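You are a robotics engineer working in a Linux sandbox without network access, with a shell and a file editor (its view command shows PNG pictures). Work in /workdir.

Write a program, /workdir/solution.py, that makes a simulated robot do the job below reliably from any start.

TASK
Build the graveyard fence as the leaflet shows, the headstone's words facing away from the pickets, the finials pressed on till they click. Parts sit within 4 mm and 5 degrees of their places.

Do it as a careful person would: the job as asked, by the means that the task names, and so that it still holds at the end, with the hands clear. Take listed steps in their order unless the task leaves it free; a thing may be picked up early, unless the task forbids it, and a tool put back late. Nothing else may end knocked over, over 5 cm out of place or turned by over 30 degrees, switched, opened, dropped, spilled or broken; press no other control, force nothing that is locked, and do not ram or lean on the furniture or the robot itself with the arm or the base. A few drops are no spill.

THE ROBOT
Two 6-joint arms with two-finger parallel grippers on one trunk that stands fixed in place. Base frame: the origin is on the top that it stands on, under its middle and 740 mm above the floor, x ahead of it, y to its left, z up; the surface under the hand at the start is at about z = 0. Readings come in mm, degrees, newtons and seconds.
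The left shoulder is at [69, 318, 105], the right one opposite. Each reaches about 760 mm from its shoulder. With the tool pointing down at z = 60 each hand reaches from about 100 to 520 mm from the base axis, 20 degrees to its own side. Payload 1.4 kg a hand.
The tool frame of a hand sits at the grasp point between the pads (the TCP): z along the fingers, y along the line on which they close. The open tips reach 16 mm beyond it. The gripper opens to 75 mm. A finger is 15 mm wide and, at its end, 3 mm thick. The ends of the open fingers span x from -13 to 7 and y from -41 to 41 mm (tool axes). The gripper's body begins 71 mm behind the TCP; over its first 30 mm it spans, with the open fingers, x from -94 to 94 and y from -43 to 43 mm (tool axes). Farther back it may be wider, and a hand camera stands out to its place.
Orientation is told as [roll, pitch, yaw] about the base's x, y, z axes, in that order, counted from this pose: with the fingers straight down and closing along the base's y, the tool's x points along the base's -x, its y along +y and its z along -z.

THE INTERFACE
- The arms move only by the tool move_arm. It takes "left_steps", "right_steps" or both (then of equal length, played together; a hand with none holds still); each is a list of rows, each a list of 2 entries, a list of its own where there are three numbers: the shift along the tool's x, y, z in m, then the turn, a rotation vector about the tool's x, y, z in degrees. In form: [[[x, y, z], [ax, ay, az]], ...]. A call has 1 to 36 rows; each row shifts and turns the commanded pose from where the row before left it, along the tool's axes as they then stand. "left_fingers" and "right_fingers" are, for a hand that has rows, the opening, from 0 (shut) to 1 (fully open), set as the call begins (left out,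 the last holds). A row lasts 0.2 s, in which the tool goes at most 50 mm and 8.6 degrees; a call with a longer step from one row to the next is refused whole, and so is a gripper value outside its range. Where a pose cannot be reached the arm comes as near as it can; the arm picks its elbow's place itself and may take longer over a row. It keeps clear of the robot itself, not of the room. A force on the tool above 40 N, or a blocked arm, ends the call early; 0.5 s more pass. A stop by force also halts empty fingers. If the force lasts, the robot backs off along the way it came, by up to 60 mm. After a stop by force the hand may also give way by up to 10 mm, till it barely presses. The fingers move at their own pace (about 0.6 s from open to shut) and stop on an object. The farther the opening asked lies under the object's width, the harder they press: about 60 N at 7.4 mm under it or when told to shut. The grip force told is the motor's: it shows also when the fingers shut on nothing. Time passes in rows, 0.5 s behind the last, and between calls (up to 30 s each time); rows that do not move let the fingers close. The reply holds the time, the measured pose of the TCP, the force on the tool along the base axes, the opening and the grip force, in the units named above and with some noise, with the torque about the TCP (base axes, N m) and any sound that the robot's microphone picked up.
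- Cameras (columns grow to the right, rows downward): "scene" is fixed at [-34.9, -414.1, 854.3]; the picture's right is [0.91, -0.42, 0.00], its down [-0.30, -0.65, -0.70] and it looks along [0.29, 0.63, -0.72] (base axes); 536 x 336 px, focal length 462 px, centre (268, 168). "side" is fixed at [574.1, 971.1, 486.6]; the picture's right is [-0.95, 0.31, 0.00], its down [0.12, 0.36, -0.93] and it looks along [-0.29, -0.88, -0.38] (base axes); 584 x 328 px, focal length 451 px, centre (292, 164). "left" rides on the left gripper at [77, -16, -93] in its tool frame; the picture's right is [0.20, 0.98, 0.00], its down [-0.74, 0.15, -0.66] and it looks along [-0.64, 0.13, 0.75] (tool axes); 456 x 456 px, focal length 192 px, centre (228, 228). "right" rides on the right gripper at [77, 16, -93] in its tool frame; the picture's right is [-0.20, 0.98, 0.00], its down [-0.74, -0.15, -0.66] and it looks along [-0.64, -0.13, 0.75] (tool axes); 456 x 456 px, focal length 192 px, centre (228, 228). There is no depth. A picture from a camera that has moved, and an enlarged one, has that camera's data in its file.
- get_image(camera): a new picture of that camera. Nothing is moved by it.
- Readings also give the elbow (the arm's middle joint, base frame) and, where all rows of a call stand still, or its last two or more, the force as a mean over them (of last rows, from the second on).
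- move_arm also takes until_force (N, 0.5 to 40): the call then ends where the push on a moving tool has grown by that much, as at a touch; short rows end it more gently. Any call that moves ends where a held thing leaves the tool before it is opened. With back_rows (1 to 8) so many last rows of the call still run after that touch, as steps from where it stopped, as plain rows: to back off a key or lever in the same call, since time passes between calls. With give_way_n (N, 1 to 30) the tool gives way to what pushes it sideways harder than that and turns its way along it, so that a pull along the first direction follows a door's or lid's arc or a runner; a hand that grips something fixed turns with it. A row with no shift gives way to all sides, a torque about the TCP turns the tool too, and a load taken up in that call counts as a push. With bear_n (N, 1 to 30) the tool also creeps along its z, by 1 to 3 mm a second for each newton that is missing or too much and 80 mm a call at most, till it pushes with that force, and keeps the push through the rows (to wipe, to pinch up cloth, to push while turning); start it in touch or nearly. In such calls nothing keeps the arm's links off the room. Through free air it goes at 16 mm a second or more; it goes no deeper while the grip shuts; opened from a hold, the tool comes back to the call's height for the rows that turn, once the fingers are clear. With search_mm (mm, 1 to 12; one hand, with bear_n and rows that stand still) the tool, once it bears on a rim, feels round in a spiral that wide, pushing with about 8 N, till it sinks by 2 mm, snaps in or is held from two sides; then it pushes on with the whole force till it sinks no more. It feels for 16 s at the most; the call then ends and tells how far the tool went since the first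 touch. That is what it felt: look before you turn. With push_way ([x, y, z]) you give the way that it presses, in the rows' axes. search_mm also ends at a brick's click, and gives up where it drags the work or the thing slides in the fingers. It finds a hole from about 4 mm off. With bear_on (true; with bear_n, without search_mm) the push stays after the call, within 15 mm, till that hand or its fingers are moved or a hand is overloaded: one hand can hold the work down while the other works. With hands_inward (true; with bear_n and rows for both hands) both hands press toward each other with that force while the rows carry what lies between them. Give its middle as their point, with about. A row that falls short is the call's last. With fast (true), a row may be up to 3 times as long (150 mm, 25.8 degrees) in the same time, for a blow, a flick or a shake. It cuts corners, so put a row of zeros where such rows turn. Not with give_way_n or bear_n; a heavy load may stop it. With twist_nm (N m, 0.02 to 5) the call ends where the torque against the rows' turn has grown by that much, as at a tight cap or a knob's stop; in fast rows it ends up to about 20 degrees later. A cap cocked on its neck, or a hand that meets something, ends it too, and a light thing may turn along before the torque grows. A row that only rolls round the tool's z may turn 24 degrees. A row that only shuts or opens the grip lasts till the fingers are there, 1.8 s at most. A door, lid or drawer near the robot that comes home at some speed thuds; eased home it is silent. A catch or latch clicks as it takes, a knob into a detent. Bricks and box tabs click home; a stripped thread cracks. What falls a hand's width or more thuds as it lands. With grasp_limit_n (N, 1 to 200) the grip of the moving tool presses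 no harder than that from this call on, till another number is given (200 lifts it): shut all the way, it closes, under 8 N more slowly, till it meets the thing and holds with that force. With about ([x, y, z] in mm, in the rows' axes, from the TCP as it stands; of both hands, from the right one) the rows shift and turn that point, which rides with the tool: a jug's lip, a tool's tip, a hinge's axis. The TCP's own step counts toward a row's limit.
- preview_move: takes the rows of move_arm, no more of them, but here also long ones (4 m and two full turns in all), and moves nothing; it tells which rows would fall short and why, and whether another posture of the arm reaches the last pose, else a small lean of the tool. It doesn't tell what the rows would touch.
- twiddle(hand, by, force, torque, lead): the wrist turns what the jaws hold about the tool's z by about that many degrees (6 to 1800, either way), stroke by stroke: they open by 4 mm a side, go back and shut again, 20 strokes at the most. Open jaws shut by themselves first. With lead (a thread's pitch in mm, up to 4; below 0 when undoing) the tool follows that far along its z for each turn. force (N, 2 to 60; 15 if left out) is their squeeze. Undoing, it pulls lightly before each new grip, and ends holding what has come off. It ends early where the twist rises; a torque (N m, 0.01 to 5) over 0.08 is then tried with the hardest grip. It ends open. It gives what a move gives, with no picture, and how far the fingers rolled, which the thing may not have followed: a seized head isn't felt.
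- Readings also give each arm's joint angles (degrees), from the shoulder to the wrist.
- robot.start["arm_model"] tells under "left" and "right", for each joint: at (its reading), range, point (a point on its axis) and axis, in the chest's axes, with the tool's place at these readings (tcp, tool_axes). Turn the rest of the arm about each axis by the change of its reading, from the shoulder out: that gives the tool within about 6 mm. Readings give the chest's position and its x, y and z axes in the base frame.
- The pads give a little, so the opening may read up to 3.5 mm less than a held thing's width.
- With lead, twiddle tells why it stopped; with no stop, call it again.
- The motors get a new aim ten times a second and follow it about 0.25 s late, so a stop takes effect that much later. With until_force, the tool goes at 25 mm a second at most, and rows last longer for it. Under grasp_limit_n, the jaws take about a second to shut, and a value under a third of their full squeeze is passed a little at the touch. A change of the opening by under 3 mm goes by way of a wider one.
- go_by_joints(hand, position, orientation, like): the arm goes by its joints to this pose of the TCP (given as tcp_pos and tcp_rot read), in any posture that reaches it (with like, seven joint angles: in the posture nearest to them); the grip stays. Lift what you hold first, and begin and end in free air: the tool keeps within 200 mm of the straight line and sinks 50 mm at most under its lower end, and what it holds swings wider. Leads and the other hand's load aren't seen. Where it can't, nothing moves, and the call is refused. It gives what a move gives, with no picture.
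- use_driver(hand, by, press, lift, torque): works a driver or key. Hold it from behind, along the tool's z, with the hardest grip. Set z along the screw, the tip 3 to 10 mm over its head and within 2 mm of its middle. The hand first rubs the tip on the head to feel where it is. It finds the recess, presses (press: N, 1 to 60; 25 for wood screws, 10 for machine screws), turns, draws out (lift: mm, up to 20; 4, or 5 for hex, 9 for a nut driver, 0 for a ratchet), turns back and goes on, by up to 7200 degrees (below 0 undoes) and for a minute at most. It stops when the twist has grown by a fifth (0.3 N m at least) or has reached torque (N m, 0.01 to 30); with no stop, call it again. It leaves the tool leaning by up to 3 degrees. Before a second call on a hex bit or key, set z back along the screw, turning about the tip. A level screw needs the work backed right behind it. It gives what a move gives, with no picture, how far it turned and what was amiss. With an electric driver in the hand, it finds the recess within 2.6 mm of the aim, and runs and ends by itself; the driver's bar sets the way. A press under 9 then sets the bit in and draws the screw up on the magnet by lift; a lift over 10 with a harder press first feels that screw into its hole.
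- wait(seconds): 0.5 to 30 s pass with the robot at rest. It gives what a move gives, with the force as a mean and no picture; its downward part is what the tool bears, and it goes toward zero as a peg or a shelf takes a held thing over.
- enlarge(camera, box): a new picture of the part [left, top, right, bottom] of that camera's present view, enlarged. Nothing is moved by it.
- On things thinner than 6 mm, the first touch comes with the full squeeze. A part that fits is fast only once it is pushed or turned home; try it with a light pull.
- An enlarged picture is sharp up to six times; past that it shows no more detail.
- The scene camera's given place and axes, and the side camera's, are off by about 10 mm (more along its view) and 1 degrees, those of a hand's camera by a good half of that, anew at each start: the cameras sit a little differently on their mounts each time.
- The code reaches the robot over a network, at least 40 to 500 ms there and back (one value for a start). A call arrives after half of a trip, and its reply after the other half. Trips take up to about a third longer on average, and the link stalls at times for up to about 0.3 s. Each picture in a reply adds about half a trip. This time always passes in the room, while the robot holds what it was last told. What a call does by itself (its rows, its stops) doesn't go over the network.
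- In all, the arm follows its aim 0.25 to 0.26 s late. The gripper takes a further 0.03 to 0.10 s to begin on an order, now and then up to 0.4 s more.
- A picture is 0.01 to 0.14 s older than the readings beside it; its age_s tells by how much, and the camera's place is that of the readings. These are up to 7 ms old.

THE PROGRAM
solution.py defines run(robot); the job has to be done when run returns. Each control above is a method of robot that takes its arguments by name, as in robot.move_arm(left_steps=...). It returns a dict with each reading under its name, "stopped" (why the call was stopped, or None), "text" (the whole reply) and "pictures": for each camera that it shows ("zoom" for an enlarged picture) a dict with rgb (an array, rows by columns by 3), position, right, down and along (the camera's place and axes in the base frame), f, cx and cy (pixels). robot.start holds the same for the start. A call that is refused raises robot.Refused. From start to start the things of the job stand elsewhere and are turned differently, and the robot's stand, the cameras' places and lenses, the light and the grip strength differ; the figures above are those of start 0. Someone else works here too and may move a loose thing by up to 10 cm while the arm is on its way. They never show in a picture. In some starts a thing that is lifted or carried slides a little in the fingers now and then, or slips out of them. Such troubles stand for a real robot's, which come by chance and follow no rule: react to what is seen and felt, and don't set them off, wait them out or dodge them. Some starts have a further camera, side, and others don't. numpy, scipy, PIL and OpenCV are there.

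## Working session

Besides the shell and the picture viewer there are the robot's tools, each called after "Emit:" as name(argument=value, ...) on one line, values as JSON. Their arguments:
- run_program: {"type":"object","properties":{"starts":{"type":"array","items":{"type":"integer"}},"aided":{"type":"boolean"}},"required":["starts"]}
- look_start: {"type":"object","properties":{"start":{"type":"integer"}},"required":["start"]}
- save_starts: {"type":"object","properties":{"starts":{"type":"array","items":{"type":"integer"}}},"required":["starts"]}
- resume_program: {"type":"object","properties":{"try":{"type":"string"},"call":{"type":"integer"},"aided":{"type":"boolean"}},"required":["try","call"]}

Start 0 reads:
time: 0.0
left_tcp_pos: [186.6, 628.4, 114.3]
left_tcp_rot: [-0.3, 0.7, 1.1]
left_wrist_force: [-0.6, 0.1, -0.7]
left_ft_torque: [0.02, -0.01, 0.0]
left_width: 75.1
left_finger_force: 0.0
left_joint angles: [-62.4, 22.5, 0.0, 80.1, 78.0, 90.4, -61.3]
left_elbow: [116.2, 407.0, 348.9]
right_tcp_pos: [399.8, -293.8, 122.4]
right_tcp_rot: [0.8, 0.4, -0.6]
right_wrist_force: [-0.6, 0.4, 0.3]
right_ft_torque: [0.02, -0.01, -0.01]
right_width: 75.1
right_finger_force: 0.1
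right_joint angles: [0.5, 25.6, 0.0, 73.8, 81.0, 89.2, 1.1]
right_elbow: [194.1, -298.8, 342.9]
chest position: [0.1, 0.1, 105.0]
chest axes: [[1.0, 0.0, 0.0], [0.0, 1.0, 0.0], [0.0, 0.0, 1.0]]
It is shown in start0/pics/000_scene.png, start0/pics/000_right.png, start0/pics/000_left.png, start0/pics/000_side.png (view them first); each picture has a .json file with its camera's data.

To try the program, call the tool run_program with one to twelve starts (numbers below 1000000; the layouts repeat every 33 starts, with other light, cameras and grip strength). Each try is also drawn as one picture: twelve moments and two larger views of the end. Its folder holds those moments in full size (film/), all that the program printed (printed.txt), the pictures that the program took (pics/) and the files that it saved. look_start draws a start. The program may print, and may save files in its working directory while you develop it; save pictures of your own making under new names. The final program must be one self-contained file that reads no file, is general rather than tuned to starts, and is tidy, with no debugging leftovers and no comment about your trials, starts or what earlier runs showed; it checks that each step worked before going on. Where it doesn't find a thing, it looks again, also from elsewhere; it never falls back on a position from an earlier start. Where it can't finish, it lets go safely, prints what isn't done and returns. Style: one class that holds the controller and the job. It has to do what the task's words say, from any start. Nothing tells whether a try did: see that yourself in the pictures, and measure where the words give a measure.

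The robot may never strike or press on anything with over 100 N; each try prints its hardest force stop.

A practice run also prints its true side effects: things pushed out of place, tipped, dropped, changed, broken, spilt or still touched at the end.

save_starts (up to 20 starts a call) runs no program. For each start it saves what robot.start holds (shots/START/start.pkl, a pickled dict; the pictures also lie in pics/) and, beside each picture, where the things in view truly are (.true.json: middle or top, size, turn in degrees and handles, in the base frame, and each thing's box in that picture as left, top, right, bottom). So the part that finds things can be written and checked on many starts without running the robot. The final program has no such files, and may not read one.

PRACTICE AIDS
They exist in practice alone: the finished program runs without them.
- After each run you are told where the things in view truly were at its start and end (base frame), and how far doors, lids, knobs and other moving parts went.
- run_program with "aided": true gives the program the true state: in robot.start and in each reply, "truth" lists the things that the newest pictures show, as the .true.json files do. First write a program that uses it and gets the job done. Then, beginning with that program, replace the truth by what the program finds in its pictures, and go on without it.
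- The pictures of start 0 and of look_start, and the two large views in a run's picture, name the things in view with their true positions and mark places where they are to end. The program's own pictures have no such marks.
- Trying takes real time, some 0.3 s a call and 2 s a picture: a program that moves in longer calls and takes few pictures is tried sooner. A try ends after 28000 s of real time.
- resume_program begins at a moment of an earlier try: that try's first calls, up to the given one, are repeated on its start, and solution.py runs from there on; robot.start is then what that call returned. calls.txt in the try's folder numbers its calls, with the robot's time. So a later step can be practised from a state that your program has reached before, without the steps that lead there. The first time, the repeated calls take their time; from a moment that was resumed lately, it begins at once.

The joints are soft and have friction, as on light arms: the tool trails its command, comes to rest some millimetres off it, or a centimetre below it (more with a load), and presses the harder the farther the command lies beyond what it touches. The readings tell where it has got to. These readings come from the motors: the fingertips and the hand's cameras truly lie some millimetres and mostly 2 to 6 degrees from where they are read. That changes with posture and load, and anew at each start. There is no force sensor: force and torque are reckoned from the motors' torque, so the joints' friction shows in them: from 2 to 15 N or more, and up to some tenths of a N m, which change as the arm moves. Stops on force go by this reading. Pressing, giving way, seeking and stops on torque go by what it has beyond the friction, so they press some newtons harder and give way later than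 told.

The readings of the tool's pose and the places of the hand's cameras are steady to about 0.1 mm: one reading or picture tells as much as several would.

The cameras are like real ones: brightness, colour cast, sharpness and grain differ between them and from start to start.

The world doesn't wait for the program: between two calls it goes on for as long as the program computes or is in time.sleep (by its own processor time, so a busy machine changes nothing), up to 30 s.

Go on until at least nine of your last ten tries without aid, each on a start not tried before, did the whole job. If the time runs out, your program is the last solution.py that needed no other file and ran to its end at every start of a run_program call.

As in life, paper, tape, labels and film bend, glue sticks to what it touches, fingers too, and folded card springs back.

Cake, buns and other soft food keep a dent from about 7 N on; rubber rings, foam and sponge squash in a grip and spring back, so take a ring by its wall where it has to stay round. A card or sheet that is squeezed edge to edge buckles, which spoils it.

```bash
cd /workdir && ls -laR . | head -50 && cat start0/pics/*.json; nproc; free -g
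```

```text
.:
total 16
drwxr-xr-x  4 agent agent 4096 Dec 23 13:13 .
drwxr-xr-x 22 root  root  4096 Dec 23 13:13 ..
drwxr-xr-x  2 agent agent 4096 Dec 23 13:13 pics
drwxr-xr-x  3 agent agent 4096 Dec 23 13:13 start0

./pics:
total 8
drwxr-xr-x 2 agent agent 4096 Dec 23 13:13 .
drwxr-xr-x 4 agent agent 4096 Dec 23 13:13 ..

./start0:
total 12
drwxr-xr-x 3 agent agent 4096 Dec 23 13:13 .
drwxr-xr-x 4 agent agent 4096 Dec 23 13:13 ..
drwxr-xr-x 2 agent agent 4096 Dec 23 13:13 pics

./start0/pics:
total 1116
drwxr-xr-x 2 agent agent   4096 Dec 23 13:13 .
drwxr-xr-x 3 agent agent   4096 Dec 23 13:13 ..
-rw-r--r-- 1 agent agent    194 Jan  1  1970 000_left.json
-rw-r--r-- 1 agent agent 225227 Jan  1  1970 000_left.png
-rw-r--r-- 1 agent agent    197 Jan  1  1970 000_right.json
-rw-r--r-- 1 agent agent 237302 Jan  1  1970 000_right.png
-rw-r--r-- 1 agent agent    195 Jan  1  1970 000_scene.json
-rw-r--r-- 1 agent agent 308901 Jan  1  1970 000_scene.png
-rw-r--r-- 1 agent agent    195 Jan  1  1970 000_side.json
-rw-r--r-- 1 agent agent 340255 Jan  1  1970 000_side.png
{"position": [111.1, 611.7, 208.5], "right": [-0.2219, 0.975, -0.0049], "down": [0.7428, 0.1722, 0.647], "along": [0.6317, 0.1399, -0.7625], "f": 192.0, "cx": 228.0, "cy": 228.0, "age_s": 0.032}{"position": [323.8, -276.8, 215.6], "right": [0.2137, 0.9769, 0.0115], "down": [0.7413, -0.1698, 0.6493], "along": [0.6363, -0.1301, -0.7605], "f": 192.0, "cx": 228.0, "cy": 228.0, "age_s": 0.019}{"position": [-34.9, -414.1, 854.3], "right": [0.9071, -0.4209, 0.0], "down": [-0.302, -0.6508, -0.6966], "along": [0.2932, 0.6319, -0.7175], "f": 461.6, "cx": 268.0, "cy": 168.0, "age_s": 0.072}{"position": [574.1, 971.1, 486.6], "right": [-0.9512, 0.3087, 0.0], "down": [0.1169, 0.3604, -0.9255], "along": [-0.2857, -0.8803, -0.3789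], "f": 450.6, "cx": 292.0, "cy": 164.0, "age_s": 0.034}2
               total        used        free      shared  buff/cache   available
Mem:               3           0           3           0           0           3
Swap:              0           0           0
```

View /workdir/start0/pics/000_scene.png

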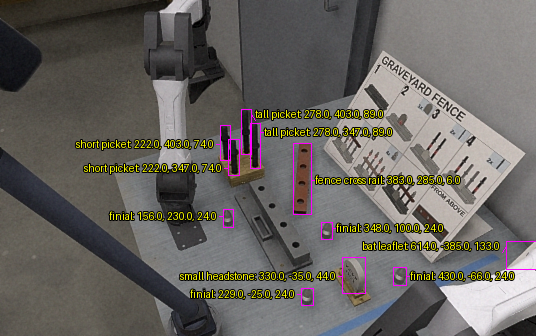

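View /workdir/start0/pics/000_right.png

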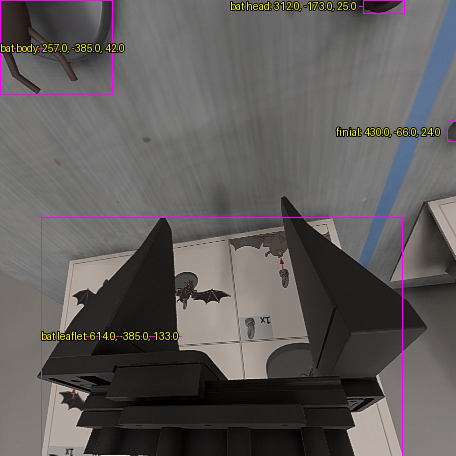

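View /workdir/start0/pics/000_left.png

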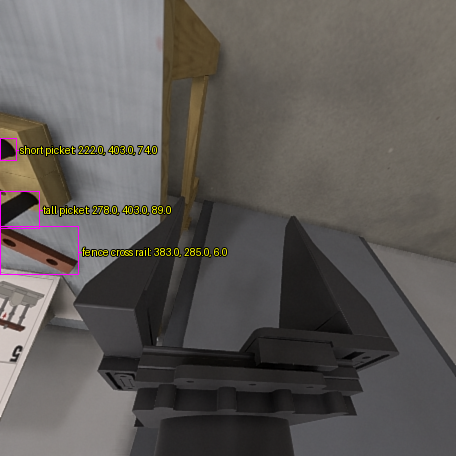

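View /workdir/start0/pics/000_side.png

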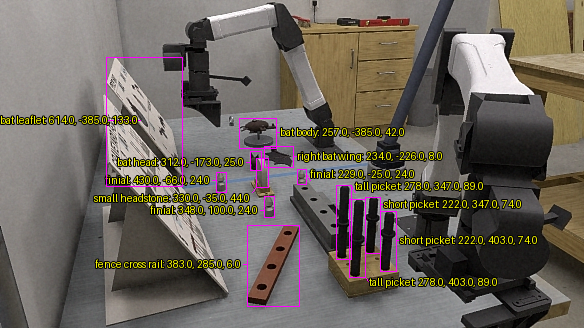

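Emit:
save_starts(starts=[0,1,2,3,4,5,6,7,8,9,10,11,12,13,14,15,16,17,18,19])

```text
shots/0: start.pkl, pics/000_scene.true.json, pics/000_right.true.json, pics/000_left.true.json, pics/000_side.true.json
shots/1: start.pkl, pics/000_scene.true.json, pics/000_right.true.json, pics/000_left.true.json, pics/000_side.true.json
shots/2: start.pkl, pics/000_scene.true.json, pics/000_right.true.json, pics/000_left.true.json, pics/000_side.true.json
shots/3: start.pkl, pics/000_scene.true.json, pics/000_right.true.json, pics/000_left.true.json, pics/000_side.true.json
shots/4: start.pkl, pics/000_scene.true.json, pics/000_right.true.json, pics/000_left.true.json, pics/000_side.true.json
shots/5: start.pkl, pics/000_scene.true.json, pics/000_right.true.json, pics/000_left.true.json, pics/000_side.true.json
shots/6: start.pkl, pics/000_scene.true.json, pics/000_right.true.json, pics/000_left.true.json, pics/000_side.true.json
shots/7: start.pkl, pics/000_scene.true.json, pics/000_right.true.json, pics/000_left.true.json, pics/000_side.true.json
shots/8: start.pkl, pics/000_scene.true.json, pics/000_right.true.json, pics/000_left.true.json, pics/000_side.true.json
shots/9: start.pkl, pics/000_scene.true.json, pics/000_right.true.json, pics/000_left.true.json, pics/000_side.true.json
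shots/10: start.pkl, pics/000_scene.true.json, pics/000_right.true.json, pics/000_left.true.json, pics/000_side.true.json
shots/11: start.pkl, pics/000_scene.true.json, pics/000_right.true.json, pics/000_left.true.json, pics/000_side.true.json
shots/12: start.pkl, pics/000_scene.true.json, pics/000_right.true.json, pics/000_left.true.json, pics/000_side.true.json
shots/13: start.pkl, pics/000_scene.true.json, pics/000_right.true.json, pics/000_left.true.json, pics/000_side.true.json
shots/14: start.pkl, pics/000_scene.true.json, pics/000_right.true.json, pics/000_left.true.json, pics/000_side.true.json
shots/15: start.pkl, pics/000_scene.true.json, pics/000_right.true.json, pics/000_left.true.json, pics/000_side.true.json
shots/16: start.pkl, pics/000_scene.true.json, pics/000_right.true.json, pics/000_left.true.json, pics/000_side.true.json
shots/17: start.pkl, pics/000_scene.true.json, pics/000_right.true.json, pics/000_left.true.json, pics/000_side.true.json
shots/18: start.pkl, pics/000_scene.true.json, pics/000_right.true.json, pics/000_left.true.json, pics/000_side.true.json
shots/19: start.pkl, pics/000_scene.true.json, pics/000_right.true.json, pics/000_left.true.json, pics/000_side.true.json
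```

Emit:
look_start(start=1)

```text
time: 0.0
left_tcp_pos: [188.5, 630.4, 107.7]
left_tcp_rot: [-0.2, 0.2, 1.1]
left_wrist_force: [-0.1, -0.8, -0.2]
left_ft_torque: [0.01, 0.0, 0.0]
left_width: 75.0
left_finger_force: 0.0
left_joint angles: [-62.5, 22.8, 0.0, 81.1, 76.4, 90.1, -61.3]
left_elbow: [117.0, 408.1, 348.0]
right_tcp_pos: [399.8, -292.4, 122.8]
right_tcp_rot: [1.0, 0.4, -0.3]
right_wrist_force: [-0.8, 0.8, -0.4]
right_ft_torque: [0.04, -0.01, 0.03]
right_width: 75.0
right_finger_force: 0.1
right_joint angles: [0.6, 25.6, 0.0, 73.7, 81.1, 88.9, 0.9]
right_elbow: [194.0, -298.0, 343.1]
chest position: [0.0, 0.1, 105.0]
chest axes: [[1.0, 0.0, 0.0], [0.0, 1.0, 0.0], [0.0, 0.0, 1.0]]
pictures: runs/002_start1/pics/000_scene.png, runs/002_start1/pics/000_right.png, runs/002_start1/pics/000_left.png, runs/002_start1/pics/000_side.png
```

```bash
cd /workdir && for f in shots/0/pics/*.true.json; do echo $f; python3 -c "
import json,sys
d=json.load(open('$f'))
print(type(d))
for x in (d if isinstance(d,list) else d.items()): print(x)
"; done; python3 -c "
import pickle
d=pickle.load(open('shots/0/start.pkl','rb'))
for k,v in d.items():
    if k=='pictures':
        for c,p in v.items(): print(c,{kk:(vv if kk!='rgb' else vv.shape) for kk,vv in p.items()})
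    else: print(k,v)
"; python3 --version; pip list 2>/dev/null; which gcc g++ cc
```

```text
shots/0/pics/000_left.true.json
<class 'dict'>
('time_s', 0.0)
('things', [{'name': 'short picket', 'centre': [222.0, 403.0, 74.0], 'size': [25.0, 25.0, 135.0], 'yaw': -90.0, 'tilt': 0, 'foot_top_z': [6.0, 141.0], 'box': [0, 138, 16, 160]}, {'name': 'tall picket', 'centre': [278.0, 403.0, 89.0], 'size': [25.0, 25.0, 165.0], 'yaw': -90.0, 'tilt': 0, 'foot_top_z': [6.0, 171.0], 'box': [0, 191, 39, 228]}, {'name': 'tall picket', 'centre': [278.0, 347.0, 89.0], 'size': [25.0, 25.0, 165.0], 'yaw': -90.0, 'tilt': 0, 'foot_top_z': [6.0, 171.0]}, {'name': 'short picket', 'centre': [222.0, 347.0, 74.0], 'size': [25.0, 25.0, 135.0], 'yaw': -90.0, 'tilt': 0, 'foot_top_z': [6.0, 141.0]}, {'name': 'fence cross rail', 'centre': [383.0, 285.0, 6.0], 'size': [240.0, 32.0, 12.0], 'yaw': 59.0, 'tilt': 0, 'foot_top_z': [0.0, 12.0], 'box': [0, 226, 78, 274]}, {'name': 'small headstone', 'centre': [330.0, -35.0, 44.0], 'size': [56.0, 14.0, 76.0], 'yaw': -90.0, 'tilt': 0, 'foot_top_z': [6.0, 82.0]}, {'name': 'finial', 'centre': [229.0, -25.0, 24.0], 'size': [23.0, 23.0, 48.0], 'yaw': 98.0, 'tilt': 0, 'foot_top_z': [0.0, 48.0]}, {'name': 'finial', 'centre': [348.0, 100.0, 24.0], 'size': [23.0, 23.0, 48.0], 'yaw': -2.0, 'tilt': 0, 'foot_top_z': [0.0, 48.0]}, {'name': 'finial', 'centre': [156.0, 230.0, 24.0], 'size': [23.0, 23.0, 48.0], 'yaw': 46.0, 'tilt': 0, 'foot_top_z': [0.0, 48.0]}, {'name': 'finial', 'centre': [430.0, -66.0, 24.0], 'size': [23.0, 23.0, 48.0], 'yaw': -124.0, 'tilt': 0, 'foot_top_z': [0.0, 48.0]}, {'name': 'bat head', 'centre': [312.0, -173.0, 25.0], 'size': [36.0, 35.0, 50.0], 'yaw': -150.0, 'tilt': 0, 'foot_top_z': [0.0, 50.0]}, {'name': 'bat body', 'centre': [257.0, -385.0, 42.0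], 'size': [119.0, 96.0, 83.0], 'yaw': -180.0, 'tilt': 0, 'foot_top_z': [0.0, 83.0]}, {'name': 'right bat wing', 'centre': [234.0, -226.0, 8.0], 'size': [79.0, 143.0, 16.0], 'yaw': 180.0, 'tilt': 0, 'foot_top_z': [0.0, 16.0]}, {'name': 'bat leaflet', 'centre': [614.0, -385.0, 133.0], 'size': [420.0, 193.0, 265.0], 'yaw': -90.0, 'tilt': 0, 'foot_top_z': [0.0, 265.0]}])
shots/0/pics/000_right.true.json
<class 'dict'>
('time_s', 0.0)
('things', [{'name': 'short picket', 'centre': [222.0, 403.0, 74.0], 'size': [25.0, 25.0, 135.0], 'yaw': -90.0, 'tilt': 0, 'foot_top_z': [6.0, 141.0]}, {'name': 'tall picket', 'centre': [278.0, 403.0, 89.0], 'size': [25.0, 25.0, 165.0], 'yaw': -90.0, 'tilt': 0, 'foot_top_z': [6.0, 171.0]}, {'name': 'tall picket', 'centre': [278.0, 347.0, 89.0], 'size': [25.0, 25.0, 165.0], 'yaw': -90.0, 'tilt': 0, 'foot_top_z': [6.0, 171.0]}, {'name': 'short picket', 'centre': [222.0, 347.0, 74.0], 'size': [25.0, 25.0, 135.0], 'yaw': -90.0, 'tilt': 0, 'foot_top_z': [6.0, 141.0]}, {'name': 'fence cross rail', 'centre': [383.0, 285.0, 6.0], 'size': [240.0, 32.0, 12.0], 'yaw': 59.0, 'tilt': 0, 'foot_top_z': [0.0, 12.0]}, {'name': 'small headstone', 'centre': [330.0, -35.0, 44.0], 'size': [56.0, 14.0, 76.0], 'yaw': -90.0, 'tilt': 0, 'foot_top_z': [6.0, 82.0]}, {'name': 'finial', 'centre': [229.0, -25.0, 24.0], 'size': [23.0, 23.0, 48.0], 'yaw': 98.0, 'tilt': 0, 'foot_top_z': [0.0, 48.0]}, {'name': 'finial', 'centre': [348.0, 100.0, 24.0], 'size': [23.0, 23.0, 48.0], 'yaw': -2.0, 'tilt': 0, 'foot_top_z': [0.0, 48.0]}, {'name': 'finial', 'centre': [156.0, 230.0, 24.0], 'size': [23.0, 23.0, 48.0], 'yaw': 46.0, 'tilt': 0, 'foot_top_z': [0.0, 48.0]}, {'name': 'finial', 'centre': [430.0, -66.0, 24.0], 'size': [23.0, 23.0, 48.0], 'yaw': -124.0, 'tilt': 0, 'foot_top_z': [0.0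, 48.0], 'box': [447, 121, 456, 141]}, {'name': 'bat head', 'centre': [312.0, -173.0, 25.0], 'size': [36.0, 35.0, 50.0], 'yaw': -150.0, 'tilt': 0, 'foot_top_z': [0.0, 50.0], 'box': [363, 0, 404, 13]}, {'name': 'bat body', 'centre': [257.0, -385.0, 42.0], 'size': [119.0, 96.0, 83.0], 'yaw': -180.0, 'tilt': 0, 'foot_top_z': [0.0, 83.0], 'box': [0, 0, 112, 94]}, {'name': 'right bat wing', 'centre': [234.0, -226.0, 8.0], 'size': [79.0, 143.0, 16.0], 'yaw': 180.0, 'tilt': 0, 'foot_top_z': [0.0, 16.0]}, {'name': 'bat leaflet', 'centre': [614.0, -385.0, 133.0], 'size': [420.0, 193.0, 265.0], 'yaw': -90.0, 'tilt': 0, 'foot_top_z': [0.0, 265.0], 'box': [41, 217, 402, 456]}])
shots/0/pics/000_scene.true.json
<class 'dict'>
('time_s', 0.0)
('things', [{'name': 'short picket', 'centre': [222.0, 403.0, 74.0], 'size': [25.0, 25.0, 135.0], 'yaw': -90.0, 'tilt': 0, 'foot_top_z': [6.0, 141.0], 'box': [220, 125, 230, 160]}, {'name': 'tall picket', 'centre': [278.0, 403.0, 89.0], 'size': [25.0, 25.0, 165.0], 'yaw': -90.0, 'tilt': 0, 'foot_top_z': [6.0, 171.0], 'box': [241, 109, 251, 154]}, {'name': 'tall picket', 'centre': [278.0, 347.0, 89.0], 'size': [25.0, 25.0, 165.0], 'yaw': -90.0, 'tilt': 0, 'foot_top_z': [6.0, 171.0], 'box': [250, 123, 260, 168]}, {'name': 'short picket', 'centre': [222.0, 347.0, 74.0], 'size': [25.0, 25.0, 135.0], 'yaw': -90.0, 'tilt': 0, 'foot_top_z': [6.0, 141.0], 'box': [228, 139, 239, 175]}, {'name': 'fence cross rail', 'centre': [383.0, 285.0, 6.0], 'size': [240.0, 32.0, 12.0], 'yaw': 59.0, 'tilt': 0, 'foot_top_z': [0.0, 12.0], 'box': [293, 143, 311, 214]}, {'name': 'small headstone', 'centre': [330.0, -35.0, 44.0], 'size': [56.0, 14.0, 76.0], 'yaw': -90.0, 'tilt': 0, 'foot_top_z': [6.0, 82.0], 'box': [342, 257, 365, 293]}, {'name': 'finial', 'centre': [229.0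, -25.0, 24.0], 'size': [23.0, 23.0, 48.0], 'yaw': 98.0, 'tilt': 0, 'foot_top_z': [0.0, 48.0], 'box': [301, 288, 313, 305]}, {'name': 'finial', 'centre': [348.0, 100.0, 24.0], 'size': [23.0, 23.0, 48.0], 'yaw': -2.0, 'tilt': 0, 'foot_top_z': [0.0, 48.0], 'box': [321, 222, 332, 239]}, {'name': 'finial', 'centre': [156.0, 230.0, 24.0], 'size': [23.0, 23.0, 48.0], 'yaw': 46.0, 'tilt': 0, 'foot_top_z': [0.0, 48.0], 'box': [223, 209, 233, 227]}, {'name': 'finial', 'centre': [430.0, -66.0, 24.0], 'size': [23.0, 23.0, 48.0], 'yaw': -124.0, 'tilt': 0, 'foot_top_z': [0.0, 48.0], 'box': [393, 267, 406, 285]}, {'name': 'bat head', 'centre': [312.0, -173.0, 25.0], 'size': [36.0, 35.0, 50.0], 'yaw': -150.0, 'tilt': 0, 'foot_top_z': [0.0, 50.0]}, {'name': 'bat body', 'centre': [257.0, -385.0, 42.0], 'size': [119.0, 96.0, 83.0], 'yaw': -180.0, 'tilt': 0, 'foot_top_z': [0.0, 83.0]}, {'name': 'right bat wing', 'centre': [234.0, -226.0, 8.0], 'size': [79.0, 143.0, 16.0], 'yaw': 180.0, 'tilt': 0, 'foot_top_z': [0.0, 16.0]}, {'name': 'bat leaflet', 'centre': [614.0, -385.0, 133.0], 'size': [420.0, 193.0, 265.0], 'yaw': -90.0, 'tilt': 0, 'foot_top_z': [0.0, 265.0], 'box': [506, 241, 536, 269]}])
shots/0/pics/000_side.true.json
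<class 'dict'>
('time_s', 0.0)
('things', [{'name': 'short picket', 'centre': [222.0, 403.0, 74.0], 'size': [25.0, 25.0, 135.0], 'yaw': -90.0, 'tilt': 0, 'foot_top_z': [6.0, 141.0], 'box': [380, 211, 396, 271]}, {'name': 'tall picket', 'centre': [278.0, 403.0, 89.0], 'size': [25.0, 25.0, 165.0], 'yaw': -90.0, 'tilt': 0, 'foot_top_z': [6.0, 171.0], 'box': [349, 199, 365, 277]}, {'name': 'tall picket', 'centre': [278.0, 347.0, 89.0], 'size': [25.0, 25.0, 165.0], 'yaw': -90.0, 'tilt': 0, 'foot_top_z': [6.0, 171.0], 'box': [336, 185, 351, 259]}, {'name': 'short picket', 'centre': [222.0, 347.0, 74.0], 'size': [25.0, 25.0, 135.0], 'yaw': -90.0, 'tilt': 0, 'foot_top_z': [6.0, 141.0], 'box': [365, 197, 380, 253]}, {'name': 'fence cross rail', 'centre': [383.0, 285.0, 6.0], 'size': [240.0, 32.0, 12.0], 'yaw': 59.0, 'tilt': 0, 'foot_top_z': [0.0, 12.0], 'box': [247, 225, 299, 306]}, {'name': 'small headstone', 'centre': [330.0, -35.0, 44.0], 'size': [56.0, 14.0, 76.0], 'yaw': -90.0, 'tilt': 0, 'foot_top_z': [6.0, 82.0], 'box': [256, 158, 268, 187]}, {'name': 'finial', 'centre': [229.0, -25.0, 24.0], 'size': [23.0, 23.0, 48.0], 'yaw': 98.0, 'tilt': 0, 'foot_top_z': [0.0, 48.0], 'box': [297, 169, 306, 184]}, {'name': 'finial', 'centre': [348.0, 100.0, 24.0], 'size': [23.0, 23.0, 48.0], 'yaw': -2.0, 'tilt': 0, 'foot_top_z': [0.0, 48.0], 'box': [264, 196, 274, 217]}, {'name': 'finial', 'centre': [156.0, 230.0, 24.0], 'size': [23.0, 23.0, 48.0], 'yaw': 46.0, 'tilt': 0, 'foot_top_z': [0.0, 48.0]}, {'name': 'finial', 'centre': [430.0, -66.0, 24.0], 'size': [23.0, 23.0, 48.0], 'yaw': -124.0, 'tilt': 0, 'foot_top_z': [0.0, 48.0], 'box': [216, 172, 226, 192]}, {'name': 'bat head', 'centre': [312.0, -173.0, 25.0], 'size': [36.0, 35.0, 50.0], 'yaw': -150.0, 'tilt': 0, 'foot_top_z': [0.0, 50.0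], 'box': [250, 151, 261, 170]}, {'name': 'bat body', 'centre': [257.0, -385.0, 42.0], 'size': [119.0, 96.0, 83.0], 'yaw': -180.0, 'tilt': 0, 'foot_top_z': [0.0, 83.0], 'box': [239, 118, 276, 148]}, {'name': 'right bat wing', 'centre': [234.0, -226.0, 8.0], 'size': [79.0, 143.0, 16.0], 'yaw': 180.0, 'tilt': 0, 'foot_top_z': [0.0, 16.0], 'box': [264, 146, 293, 167]}, {'name': 'bat leaflet', 'centre': [614.0, -385.0, 133.0], 'size': [420.0, 193.0, 265.0], 'yaw': -90.0, 'tilt': 0, 'foot_top_z': [0.0, 265.0], 'box': [106, 57, 182, 186]}])
stopped None
text time: 0.0
left_tcp_pos: [186.6, 628.4, 114.3]
left_tcp_rot: [-0.3, 0.7, 1.1]
left_wrist_force: [-0.6, 0.1, -0.7]
left_ft_torque: [0.02, -0.01, 0.0]
left_width: 75.1
left_finger_force: 0.0
left_joint angles: [-62.4, 22.5, 0.0, 80.1, 78.0, 90.4, -61.3]
left_elbow: [116.2, 407.0, 348.9]
right_tcp_pos: [399.8, -293.8, 122.4]
right_tcp_rot: [0.8, 0.4, -0.6]
right_wrist_force: [-0.6, 0.4, 0.3]
right_ft_torque: [0.02, -0.01, -0.01]
right_width: 75.1
right_finger_force: 0.1
right_joint angles: [0.5, 25.6, 0.0, 73.8, 81.0, 89.2, 1.1]
right_elbow: [194.1, -298.8, 342.9]
chest position: [0.1, 0.1, 105.0]
chest axes: [[1.0, 0.0, 0.0], [0.0, 1.0, 0.0], [0.0, 0.0, 1.0]]
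time 0.0
left_tcp_pos [186.6, 628.4, 114.3]
left_tcp_rot [-0.3, 0.7, 1.1]
left_wrist_force [-0.6, 0.1, -0.7]
left_ft_torque [0.02, -0.01, 0.0]
left_width 75.1
left_finger_force 0.0
left_joint angles [-62.4, 22.5, 0.0, 80.1, 78.0, 90.4, -61.3]
left_elbow [116.2, 407.0, 348.9]
right_tcp_pos [399.8, -293.8, 122.4]
right_tcp_rot [0.8, 0.4, -0.6]
right_wrist_force [-0.6, 0.4, 0.3]
right_ft_torque [0.02, -0.01, -0.01]
right_width 75.1
right_finger_force 0.1
right_joint angles [0.5, 25.6, 0.0, 73.8, 81.0, 89.2, 1.1]
right_elbow [194.1, -298.8, 342.9]
chest position [0.1, 0.1, 105.0]
chest axes [[1.0, 0.0, 0.0], [0.0, 1.0, 0.0], [0.0, 0.0, 1.0]]
scene {'position': array([ -34.9, -414.1,  854.3]), 'right': array([ 0.9071, -0.4209,  0.    ]), 'down': array([-0.302 , -0.6508, -0.6966]), 'along': array([ 0.2932,  0.6319, -0.7175]), 'f': 461.6, 'cx': 268.0, 'cy': 168.0, 'age_s': 0.072, 'rgb': (336, 536, 3)}
right {'position': array([ 323.8, -276.8,  215.6]), 'right': array([0.2137, 0.9769, 0.0115]), 'down': array([ 0.7413, -0.1698,  0.6493]), 'along': array([ 0.6363, -0.1301, -0.7605]), 'f': 192.0, 'cx': 228.0, 'cy': 228.0, 'age_s': 0.019, 'rgb': (456, 456, 3)}
left {'position': array([111.1, 611.7, 208.5]), 'right': array([-0.2219,  0.975 , -0.0049]), 'down': array([0.7428, 0.1722, 0.647 ]), 'along': array([ 0.6317,  0.1399, -0.7625]), 'f': 192.0, 'cx': 228.0, 'cy': 228.0, 'age_s': 0.032, 'rgb': (456, 456, 3)}
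side {'position': array([574.1, 971.1, 486.6]), 'right': array([-0.9512,  0.3087,  0.    ]), 'down': array([ 0.1169,  0.3604, -0.9255]), 'along': array([-0.2857, -0.8803, -0.3789]), 'f': 450.6, 'cx': 292.0, 'cy': 164.0, 'age_s': 0.034, 'rgb': (328, 584, 3)}
arm_model {'left': {'at': [-62.41, 22.53, 0.0, 80.09, 78.01, 90.44, -61.28], 'range': [[-148.0, 173.0], [-88.0, 118.0], [0.0, 0.0], [2.0, 175.0], [-88.0, 88.0], [2.0, 178.0], [-118.0, 118.0]], 'point': [[60.0, 300.0, -40.9], [69.3, 317.7, 0.0], [69.3, 317.7, 0.0], [116.1, 407.4, 243.9], [233.0, 630.9, 248.9], [250.9, 665.2, 174.5], [232.1, 629.9, 139.6]], 'axis': [[0.0, 0.0, -1.0], [-0.8863, 0.4632, 0.0], [0.0, 0.0, 0.0], [-0.8863, 0.4632, 0.0], [-0.8863, 0.4632, 0.0], [0.4632, 0.8862, -0.0109], [0.0118, 0.0061, 0.9999]], 'slides': [False, False, False, False, False, False, False], 'tcp': [186.6, 628.3, 9.2], 'tool_axes': [[-0.9997, -0.0195, 0.0119], [-0.0196, 0.9998, -0.0059], [-0.0118, -0.0061, -0.9999]]}, 'right': {'at': [0.47, 25.57, 0.0, 73.84, 81.0, 89.15, 1.08], 'range': [[-148.0, 173.0], [-88.0, 118.0], [0.0, 0.0], [2.0, 175.0], [-88.0, 88.0], [2.0, 178.0], [-118.0, 118.0]], 'point': [[60.0, -300.0, -40.9], [80.0, -299.8, 0.0], [80.0, -299.8, 0.0], [193.9, -298.9, 238.2], [445.4, -296.8, 257.3], [484.4, -296.5, 183.0], [444.6, -296.3, 148.0]], 'axis': [[0.0, 0.0, 1.0], [-0.0083, 1.0, 0.0], [0.0, 0.0, 0.0], [-0.0083, 1.0, 0.0], [-0.0083, 1.0, 0.0], [-0.9999, -0.0083, 0.0072], [-0.0073, 0.0147, -0.9999]], 'slides': [False, False, False, False, False, False, False], 'tcp': [399.7, -293.9, 17.4], 'tool_axes': [[-0.9999, 0.0106, 0.0075], [0.0107, 0.9998, 0.0146], [-0.0073, 0.0147, -0.9999]]}}
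Python 3.13.15which: no gcc in (/usr/local/sbin:/usr/local/bin:/usr/sbin:/usr/bin:/sbin:/bin)
which: no g++ in (/usr/local/sbin:/usr/local/bin:/usr/sbin:/usr/bin:/sbin:/bin)
which: no cc in (/usr/local/sbin:/usr/local/bin:/usr/sbin:/usr/bin:/sbin:/bin)
```

View /workdir/runs/002_start1/pics/000_scene.png

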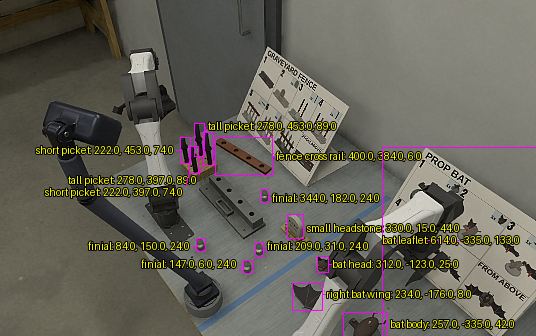

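```bash
cd /workdir && cat > solution.py <<'E'
def run(robot):
    for cam, box in [("scene",[320,45,500,265]),("scene",[350,50,440,140]),("scene",[410,80,500,190]),("scene",[320,130,410,220]),("scene",[380,160,470,250]),
                     ("scene",[230,175,320,285]),("scene",[205,100,295,190]),("scene",[325,245,415,315]),
                     ("side",[320,180,420,300]),("side",[235,140,315,220]),("side",[270,170,360,260])]:
        r = robot.enlarge(camera=cam, box=box)
        print({k:(v if k!='rgb' else v.shape) for k,v in r['pictures']['zoom'].items()})
        print(r['text'])
E
python3 -c "
import scipy,numpy,cv2,PIL;print(scipy.__version__,numpy.__version__,cv2.__version__,PIL.__version__)"; python3 -c "help('modules')" 2>/dev/null | tail -90 | head -85 | tr -s ' \n' ' ' | fold -w 200 | head -30
```

```text
1.16.1 2.3.5 4.12.0 12.3.0
 Please wait a moment while I gather a list of all available modules... OpenGL _statistics fileinput rlcompleter PIL _string fnmatch robot_link __future__ _strptime fractions runpy __hello__ _struct f
sspec sched __phello__ _suggestions ftplib scipy _abc _symtable functools secrets _aix_support _sysconfig gc select _android_support _sysconfigdata__linux_x86_64-linux-gnu genericpath selectors _apple
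_support _testbuffer getopt shelve _ast _testcapi getpass shlex _asyncio _testclinic gettext shutil _bisect _testclinic_limited glfw signal _blake2 _testexternalinspection glob site _bz2 _testimportmu
ltiple graphlib smtplib _codecs _testinternalcapi grp socket _codecs_cn _testlimitedcapi gzip socketserver _codecs_hk _testmultiphase hashlib solution _codecs_iso2022 _testsinglephase heapq sqlite3 _c
odecs_jp _thread hmac sre_compile _codecs_kr _threading_local html sre_constants _codecs_tw _tokenize http sre_parse _collections _tracemalloc idlelib ssl _collections_abc _typing imaplib stat _colori
ze _uuid importlib statistics _compat_pickle _warnings importlib_resources string _compression _weakref inspect stringprep _contextvars _weakrefset io struct _csv _xxtestfuzz ipaddress subprocess _cty
pes _zoneinfo itertools symtable _ctypes_test abc json sys _curses absl keyword sysconfig _curses_panel antigravity linecache syslog _datetime argparse locale tabnanny _dbm array logging tarfile _deci
mal ast lzma tempfile _elementtree asyncio mailbox termios _functools atexit marshal test _gdbm base64 math textwrap _hashlib bdb mimetypes this _heapq binascii mmap threading _imp bisect modulefinder
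 time _interpchannels builtins mujoco timeit _interpqueues bz2 multiprocessing tkinter _interpreters cProfile netrc token _io calendar ntpath tokenize _ios_support cmath nturl2path tomllib _json cmd n
umbers trace _locale code numpy traceback _lsprof codecs opcode tracemalloc _lzma codeop operator tty _markupbase collections optparse turtle _md5 colorsys os turtledemo _multibytecodec compileall pat
hlib types _multiprocessing concurrent pdb typing _opcode configparser pickle typing_extensions _opcode_metadata contextlib pickletools unicodedata _operator contextvars pkgutil unittest _osx_support 
copy platform urllib _pickle copyreg plistlib uuid _posixshmem csv poplib venv _posixsubprocess ctypes posix warnings _py_abc curses posixpath wave _pydatetime cv2 pprint weakref _pydecimal dataclasse
s profile webbrowser _pyio datetime pstats wsgiref _pylong dbm pty xml _pyrepl decimal pwd xmlrpc _queue difflib py_compile xxlimited _random dis pyclbr xxlimited_35 _sha1 doctest pydoc xxsubtype _sha
2 email pydoc_data zipapp _sha3 encodings pyexpat zipfile _signal ensurepip queue zipimport _sitebuiltins enum quopri zipp _socket errno random zlib _sqlite3 etils re zoneinfo _sre faulthandler readli
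ne _ssl fcntl reprlib _stat filecmp resource Enter any module name to get more help. Or, type "modules spam" to search for modules whose name or summary contain the string "spam". 
```

Emit:
run_program(starts=[0], aided=true)

```text
start 0: the program ran to its end; ended at 4 s after 11 calls; force stops 0; side effects: none; picture: runs/003_start0/film.png
truly, at the start (base frame, mm): short picket middle [222.0, 403.0, 74.0], turned -90.0 degrees; tall picket middle [278.0, 403.0, 89.0], turned -90.0 degrees; tall picket middle [278.0, 347.0, 89.0], turned -90.0 degrees; short picket middle [222.0, 347.0, 74.0], turned -90.0 degrees; fence cross rail middle [383.0, 285.0, 6.0], turned 59.0 degrees; small headstone middle [330.0, -35.0, 44.0], turned -90.0 degrees; finial middle [229.0, -25.0, 24.0], turned 98.0 degrees; finial middle [348.0, 100.0, 24.0], turned -2.0 degrees; finial middle [156.0, 230.0, 24.0], turned 46.0 degrees; finial middle [430.0, -66.0, 24.0], turned -124.0 degrees; bat head middle [312.0, -173.0, 25.0], turned -150.0 degrees; bat body middle [257.0, -385.0, 42.0], turned -180.0 degrees; right bat wing middle [234.0, -226.0, 8.0], turned 180.0 degrees; bat leaflet middle [614.0, -385.0, 133.0], turned -90.0 degrees
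truly, at the end (base frame, mm): short picket middle [222.0, 403.0, 74.0], turned -90.0 degrees; tall picket middle [278.0, 403.0, 89.0], turned -90.0 degrees; tall picket middle [278.0, 347.0, 89.0], turned -90.0 degrees; short picket middle [222.0, 347.0, 74.0], turned -90.0 degrees; fence cross rail middle [383.0, 285.0, 6.0], turned 59.0 degrees; small headstone middle [330.0, -35.0, 44.0], turned -90.0 degrees; finial middle [229.0, -25.0, 24.0], turned 98.0 degrees; finial middle [348.0, 100.0, 24.0], turned -2.0 degrees; finial middle [156.0, 230.0, 24.0], turned 46.0 degrees; finial middle [430.0, -66.0, 24.0], turned -124.0 degrees; bat head middle [312.0, -173.0, 25.0], turned -150.0 degrees; bat body middle [257.0, -385.0, 42.0], turned -180.0 degrees; right bat wing middle [234.0, -226.0, 8.0], turned 180.0 degrees; bat leaflet middle [614.0, -385.0, 133.0], turned -90.0 degrees
8, 'age_s': 0.049, 'rgb': (336, 536, 3)}
3.05 times; it has an f, cx and cy of its own
{'position': array([ -34.9, -414.1,  854.3]), 'right': array([ 0.9071, -0.4209,  0.    ]), 'down': array([-0.302 , -0.6508, -0.6966]), 'along': array([ 0.2932,  0.6319, -0.7175]), 'f': 1723.2, 'cx': -94.1, 'cy': 141.9, 'age_s': 0.037, 'rgb': (336, 536, 3)}
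3.73 times; it has an f, cx and cy of its own
{'position': array([ -34.9, -414.1,  854.3]), 'right': array([ 0.9071, -0.4209,  0.    ]), 'down': array([-0.302 , -0.6508, -0.6966]), 'along': array([ 0.2932,  0.6319, -0.7175]), 'f': 1723.2, 'cx': -318.1, 'cy': 29.9, 'age_s': 0.102, 'rgb': (336, 536, 3)}
3.73 times; it has an f, cx and cy of its own
{'position': array([ -34.9, -414.1,  854.3]), 'right': array([ 0.9071, -0.4209,  0.    ]), 'down': array([-0.302 , -0.6508, -0.6966]), 'along': array([ 0.2932,  0.6319, -0.7175]), 'f': 1409.9, 'cx': 246.6, 'cy': -21.4, 'age_s': 0.044, 'rgb': (336, 536, 3)}
3.05 times; it has an f, cx and cy of its own
{'position': array([ -34.9, -414.1,  854.3]), 'right': array([ 0.9071, -0.4209,  0.    ]), 'down': array([-0.302 , -0.6508, -0.6966]), 'along': array([ 0.2932,  0.6319, -0.7175]), 'f': 1723.2, 'cx': 335.2, 'cy': 253.9, 'age_s': 0.092, 'rgb': (336, 536, 3)}
3.73 times; it has an f, cx and cy of its own
{'position': array([ -34.9, -414.1,  854.3]), 'right': array([ 0.9071, -0.4209,  0.    ]), 'down': array([-0.302 , -0.6508, -0.6966]), 'along': array([ 0.2932,  0.6319, -0.7175]), 'f': 2215.6, 'cx': -221.6, 'cy': -369.6, 'age_s': 0.1, 'rgb': (336, 536, 3)}
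4.80 times; it has an f, cx and cy of its own
{'position': array([574.1, 971.1, 486.6]), 'right': array([-0.9512,  0.3087,  0.    ]), 'down': array([ 0.1169,  0.3604, -0.9255]), 'along': array([-0.2857, -0.8803, -0.3789]), 'f': 1231.6, 'cx': 78.8, 'cy': -43.7, 'age_s': 0.091, 'rgb': (328, 584, 3)}
2.73 times; it has an f, cx and cy of its own
{'position': array([574.1, 971.1, 486.6]), 'right': array([-0.9512,  0.3087,  0.    ]), 'down': array([ 0.1169,  0.3604, -0.9255]), 'along': array([-0.2857, -0.8803, -0.3789]), 'f': 1847.4, 'cx': 361.7, 'cy': 98.4, 'age_s': 0.059, 'rgb': (328, 584, 3)}
4.10 times; it has an f, cx and cy of its own
{'position': array([574.1, 971.1, 486.6]), 'right': array([-0.9512,  0.3087,  0.    ]), 'down': array([ 0.1169,  0.3604, -0.9255]), 'along': array([-0.2857, -0.8803, -0.3789]), 'f': 1642.1, 'cx': 208.2, 'cy': -21.9, 'age_s': 0.037, 'rgb': (328, 584, 3)}
3.64 times; it has an f, cx and cy of its own
```

Emit:
save_starts(starts=[20,21,22,23,24,25,26,27,28,29,30,31,32,33,34,35,36,37,38,39])

```text
shots/20: start.pkl, pics/000_scene.true.json, pics/000_right.true.json, pics/000_left.true.json, pics/000_side.true.json
shots/21: start.pkl, pics/000_scene.true.json, pics/000_right.true.json, pics/000_left.true.json, pics/000_side.true.json
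shots/22: start.pkl, pics/000_scene.true.json, pics/000_right.true.json, pics/000_left.true.json, pics/000_side.true.json
shots/23: start.pkl, pics/000_scene.true.json, pics/000_right.true.json, pics/000_left.true.json, pics/000_side.true.json
shots/24: start.pkl, pics/000_scene.true.json, pics/000_right.true.json, pics/000_left.true.json, pics/000_side.true.json
shots/25: start.pkl, pics/000_scene.true.json, pics/000_right.true.json, pics/000_left.true.json, pics/000_side.true.json
shots/26: start.pkl, pics/000_scene.true.json, pics/000_right.true.json, pics/000_left.true.json, pics/000_side.true.json
shots/27: start.pkl, pics/000_scene.true.json, pics/000_right.true.json, pics/000_left.true.json, pics/000_side.true.json
shots/28: start.pkl, pics/000_scene.true.json, pics/000_right.true.json, pics/000_left.true.json, pics/000_side.true.json
shots/29: start.pkl, pics/000_scene.true.json, pics/000_right.true.json, pics/000_left.true.json, pics/000_side.true.json
shots/30: start.pkl, pics/000_scene.true.json, pics/000_right.true.json, pics/000_left.true.json, pics/000_side.true.json
shots/31: start.pkl, pics/000_scene.true.json, pics/000_right.true.json, pics/000_left.true.json, pics/000_side.true.json
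shots/32: start.pkl, pics/000_scene.true.json, pics/000_right.true.json, pics/000_left.true.json, pics/000_side.true.json
shots/33: start.pkl, pics/000_scene.true.json, pics/000_right.true.json, pics/000_left.true.json, pics/000_side.true.json
shots/34: start.pkl, pics/000_scene.true.json, pics/000_right.true.json, pics/000_left.true.json, pics/000_side.true.json
shots/35: start.pkl, pics/000_scene.true.json, pics/000_right.true.json, pics/000_left.true.json, pics/000_side.true.json
shots/36: start.pkl, pics/000_scene.true.json, pics/000_right.true.json, pics/000_left.true.json, pics/000_side.true.json
shots/37: start.pkl, pics/000_scene.true.json, pics/000_right.true.json, pics/000_left.true.json, pics/000_side.true.json
shots/38: start.pkl, pics/000_scene.true.json, pics/000_right.true.json, pics/000_left.true.json, pics/000_side.true.json
shots/39: start.pkl, pics/000_scene.true.json, pics/000_right.true.json, pics/000_left.true.json, pics/000_side.true.json
```

```bash
cd /workdir && ls -R runs/003_start0 | head -60; cat runs/003_start0/calls.txt; mkdir -p tools v; cat > tools/mont.py <<'E'
import sys
from PIL import Image, ImageDraw
def mont(files,out,cols=3,scale=1.0,label=True):
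    ims=[Image.open(f).convert('RGB') if isinstance(f,str) else Image.fromarray(f) for f in files]
    w=int(max(i.width for i in ims)*scale);h=int(max(i.height for i in ims)*scale)
    rows=(len(ims)+cols-1)//cols
    M=Image.new('RGB',(w*cols,h*rows))
    for k,i in enumerate(ims):
        i=i.resize((int(i.width*scale),int(i.height*scale)),Image.LANCZOS)
        if label and isinstance(files[k],str):
            ImageDraw.Draw(i).text((2,2),files[k][-34:],fill=(255,255,0))
        M.paste(i,((k%cols)*w,(k//cols)*h))
    M.save(out)
if __name__=='__main__':
    mont(sys.argv[4:],sys.argv[1],int(sys.argv[2]),float(sys.argv[3]))
E
python3 tools/mont.py v/a.png 3 1 $(ls runs/003_start0/pics/*zoom*.png | head -5); python3 tools/mont.py v/b.png 3 1 $(ls runs/003_start0/pics/*zoom*.png | tail -6)
```

```text
runs/003_start0:
calls.txt
film
film.png
pics
printed.txt
solution.py

runs/003_start0/film:
00_0s.png
01_0s.png
02_0s.png
03_0s.png
04_0s.png
05_0s.png
06_4s.png
07_4s.png
08_4s.png
09_4s.png
10_4s.png
11_4s.png

runs/003_start0/pics:
000_left.json
000_left.png
000_right.json
000_right.png
000_scene.json
000_scene.png
000_side.json
000_side.png
001_zoom.json
001_zoom.png
002_zoom.json
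002_zoom.png
003_zoom.json
003_zoom.png
004_zoom.json
004_zoom.png
005_zoom.json
005_zoom.png
006_zoom.json
006_zoom.png
007_zoom.json
007_zoom.png
008_zoom.json
008_zoom.png
009_zoom.json
009_zoom.png
010_zoom.json
010_zoom.png
011_zoom.json
011_zoom.png
1 0.1 s enlarge
2 0.5 s enlarge
3 0.8 s enlarge
4 1.2 s enlarge
5 1.5 s enlarge
6 1.8 s enlarge
7 2.2 s enlarge
8 2.5 s enlarge
9 2.9 s enlarge
10 3.2 s enlarge
11 3.5 s enlarge
```

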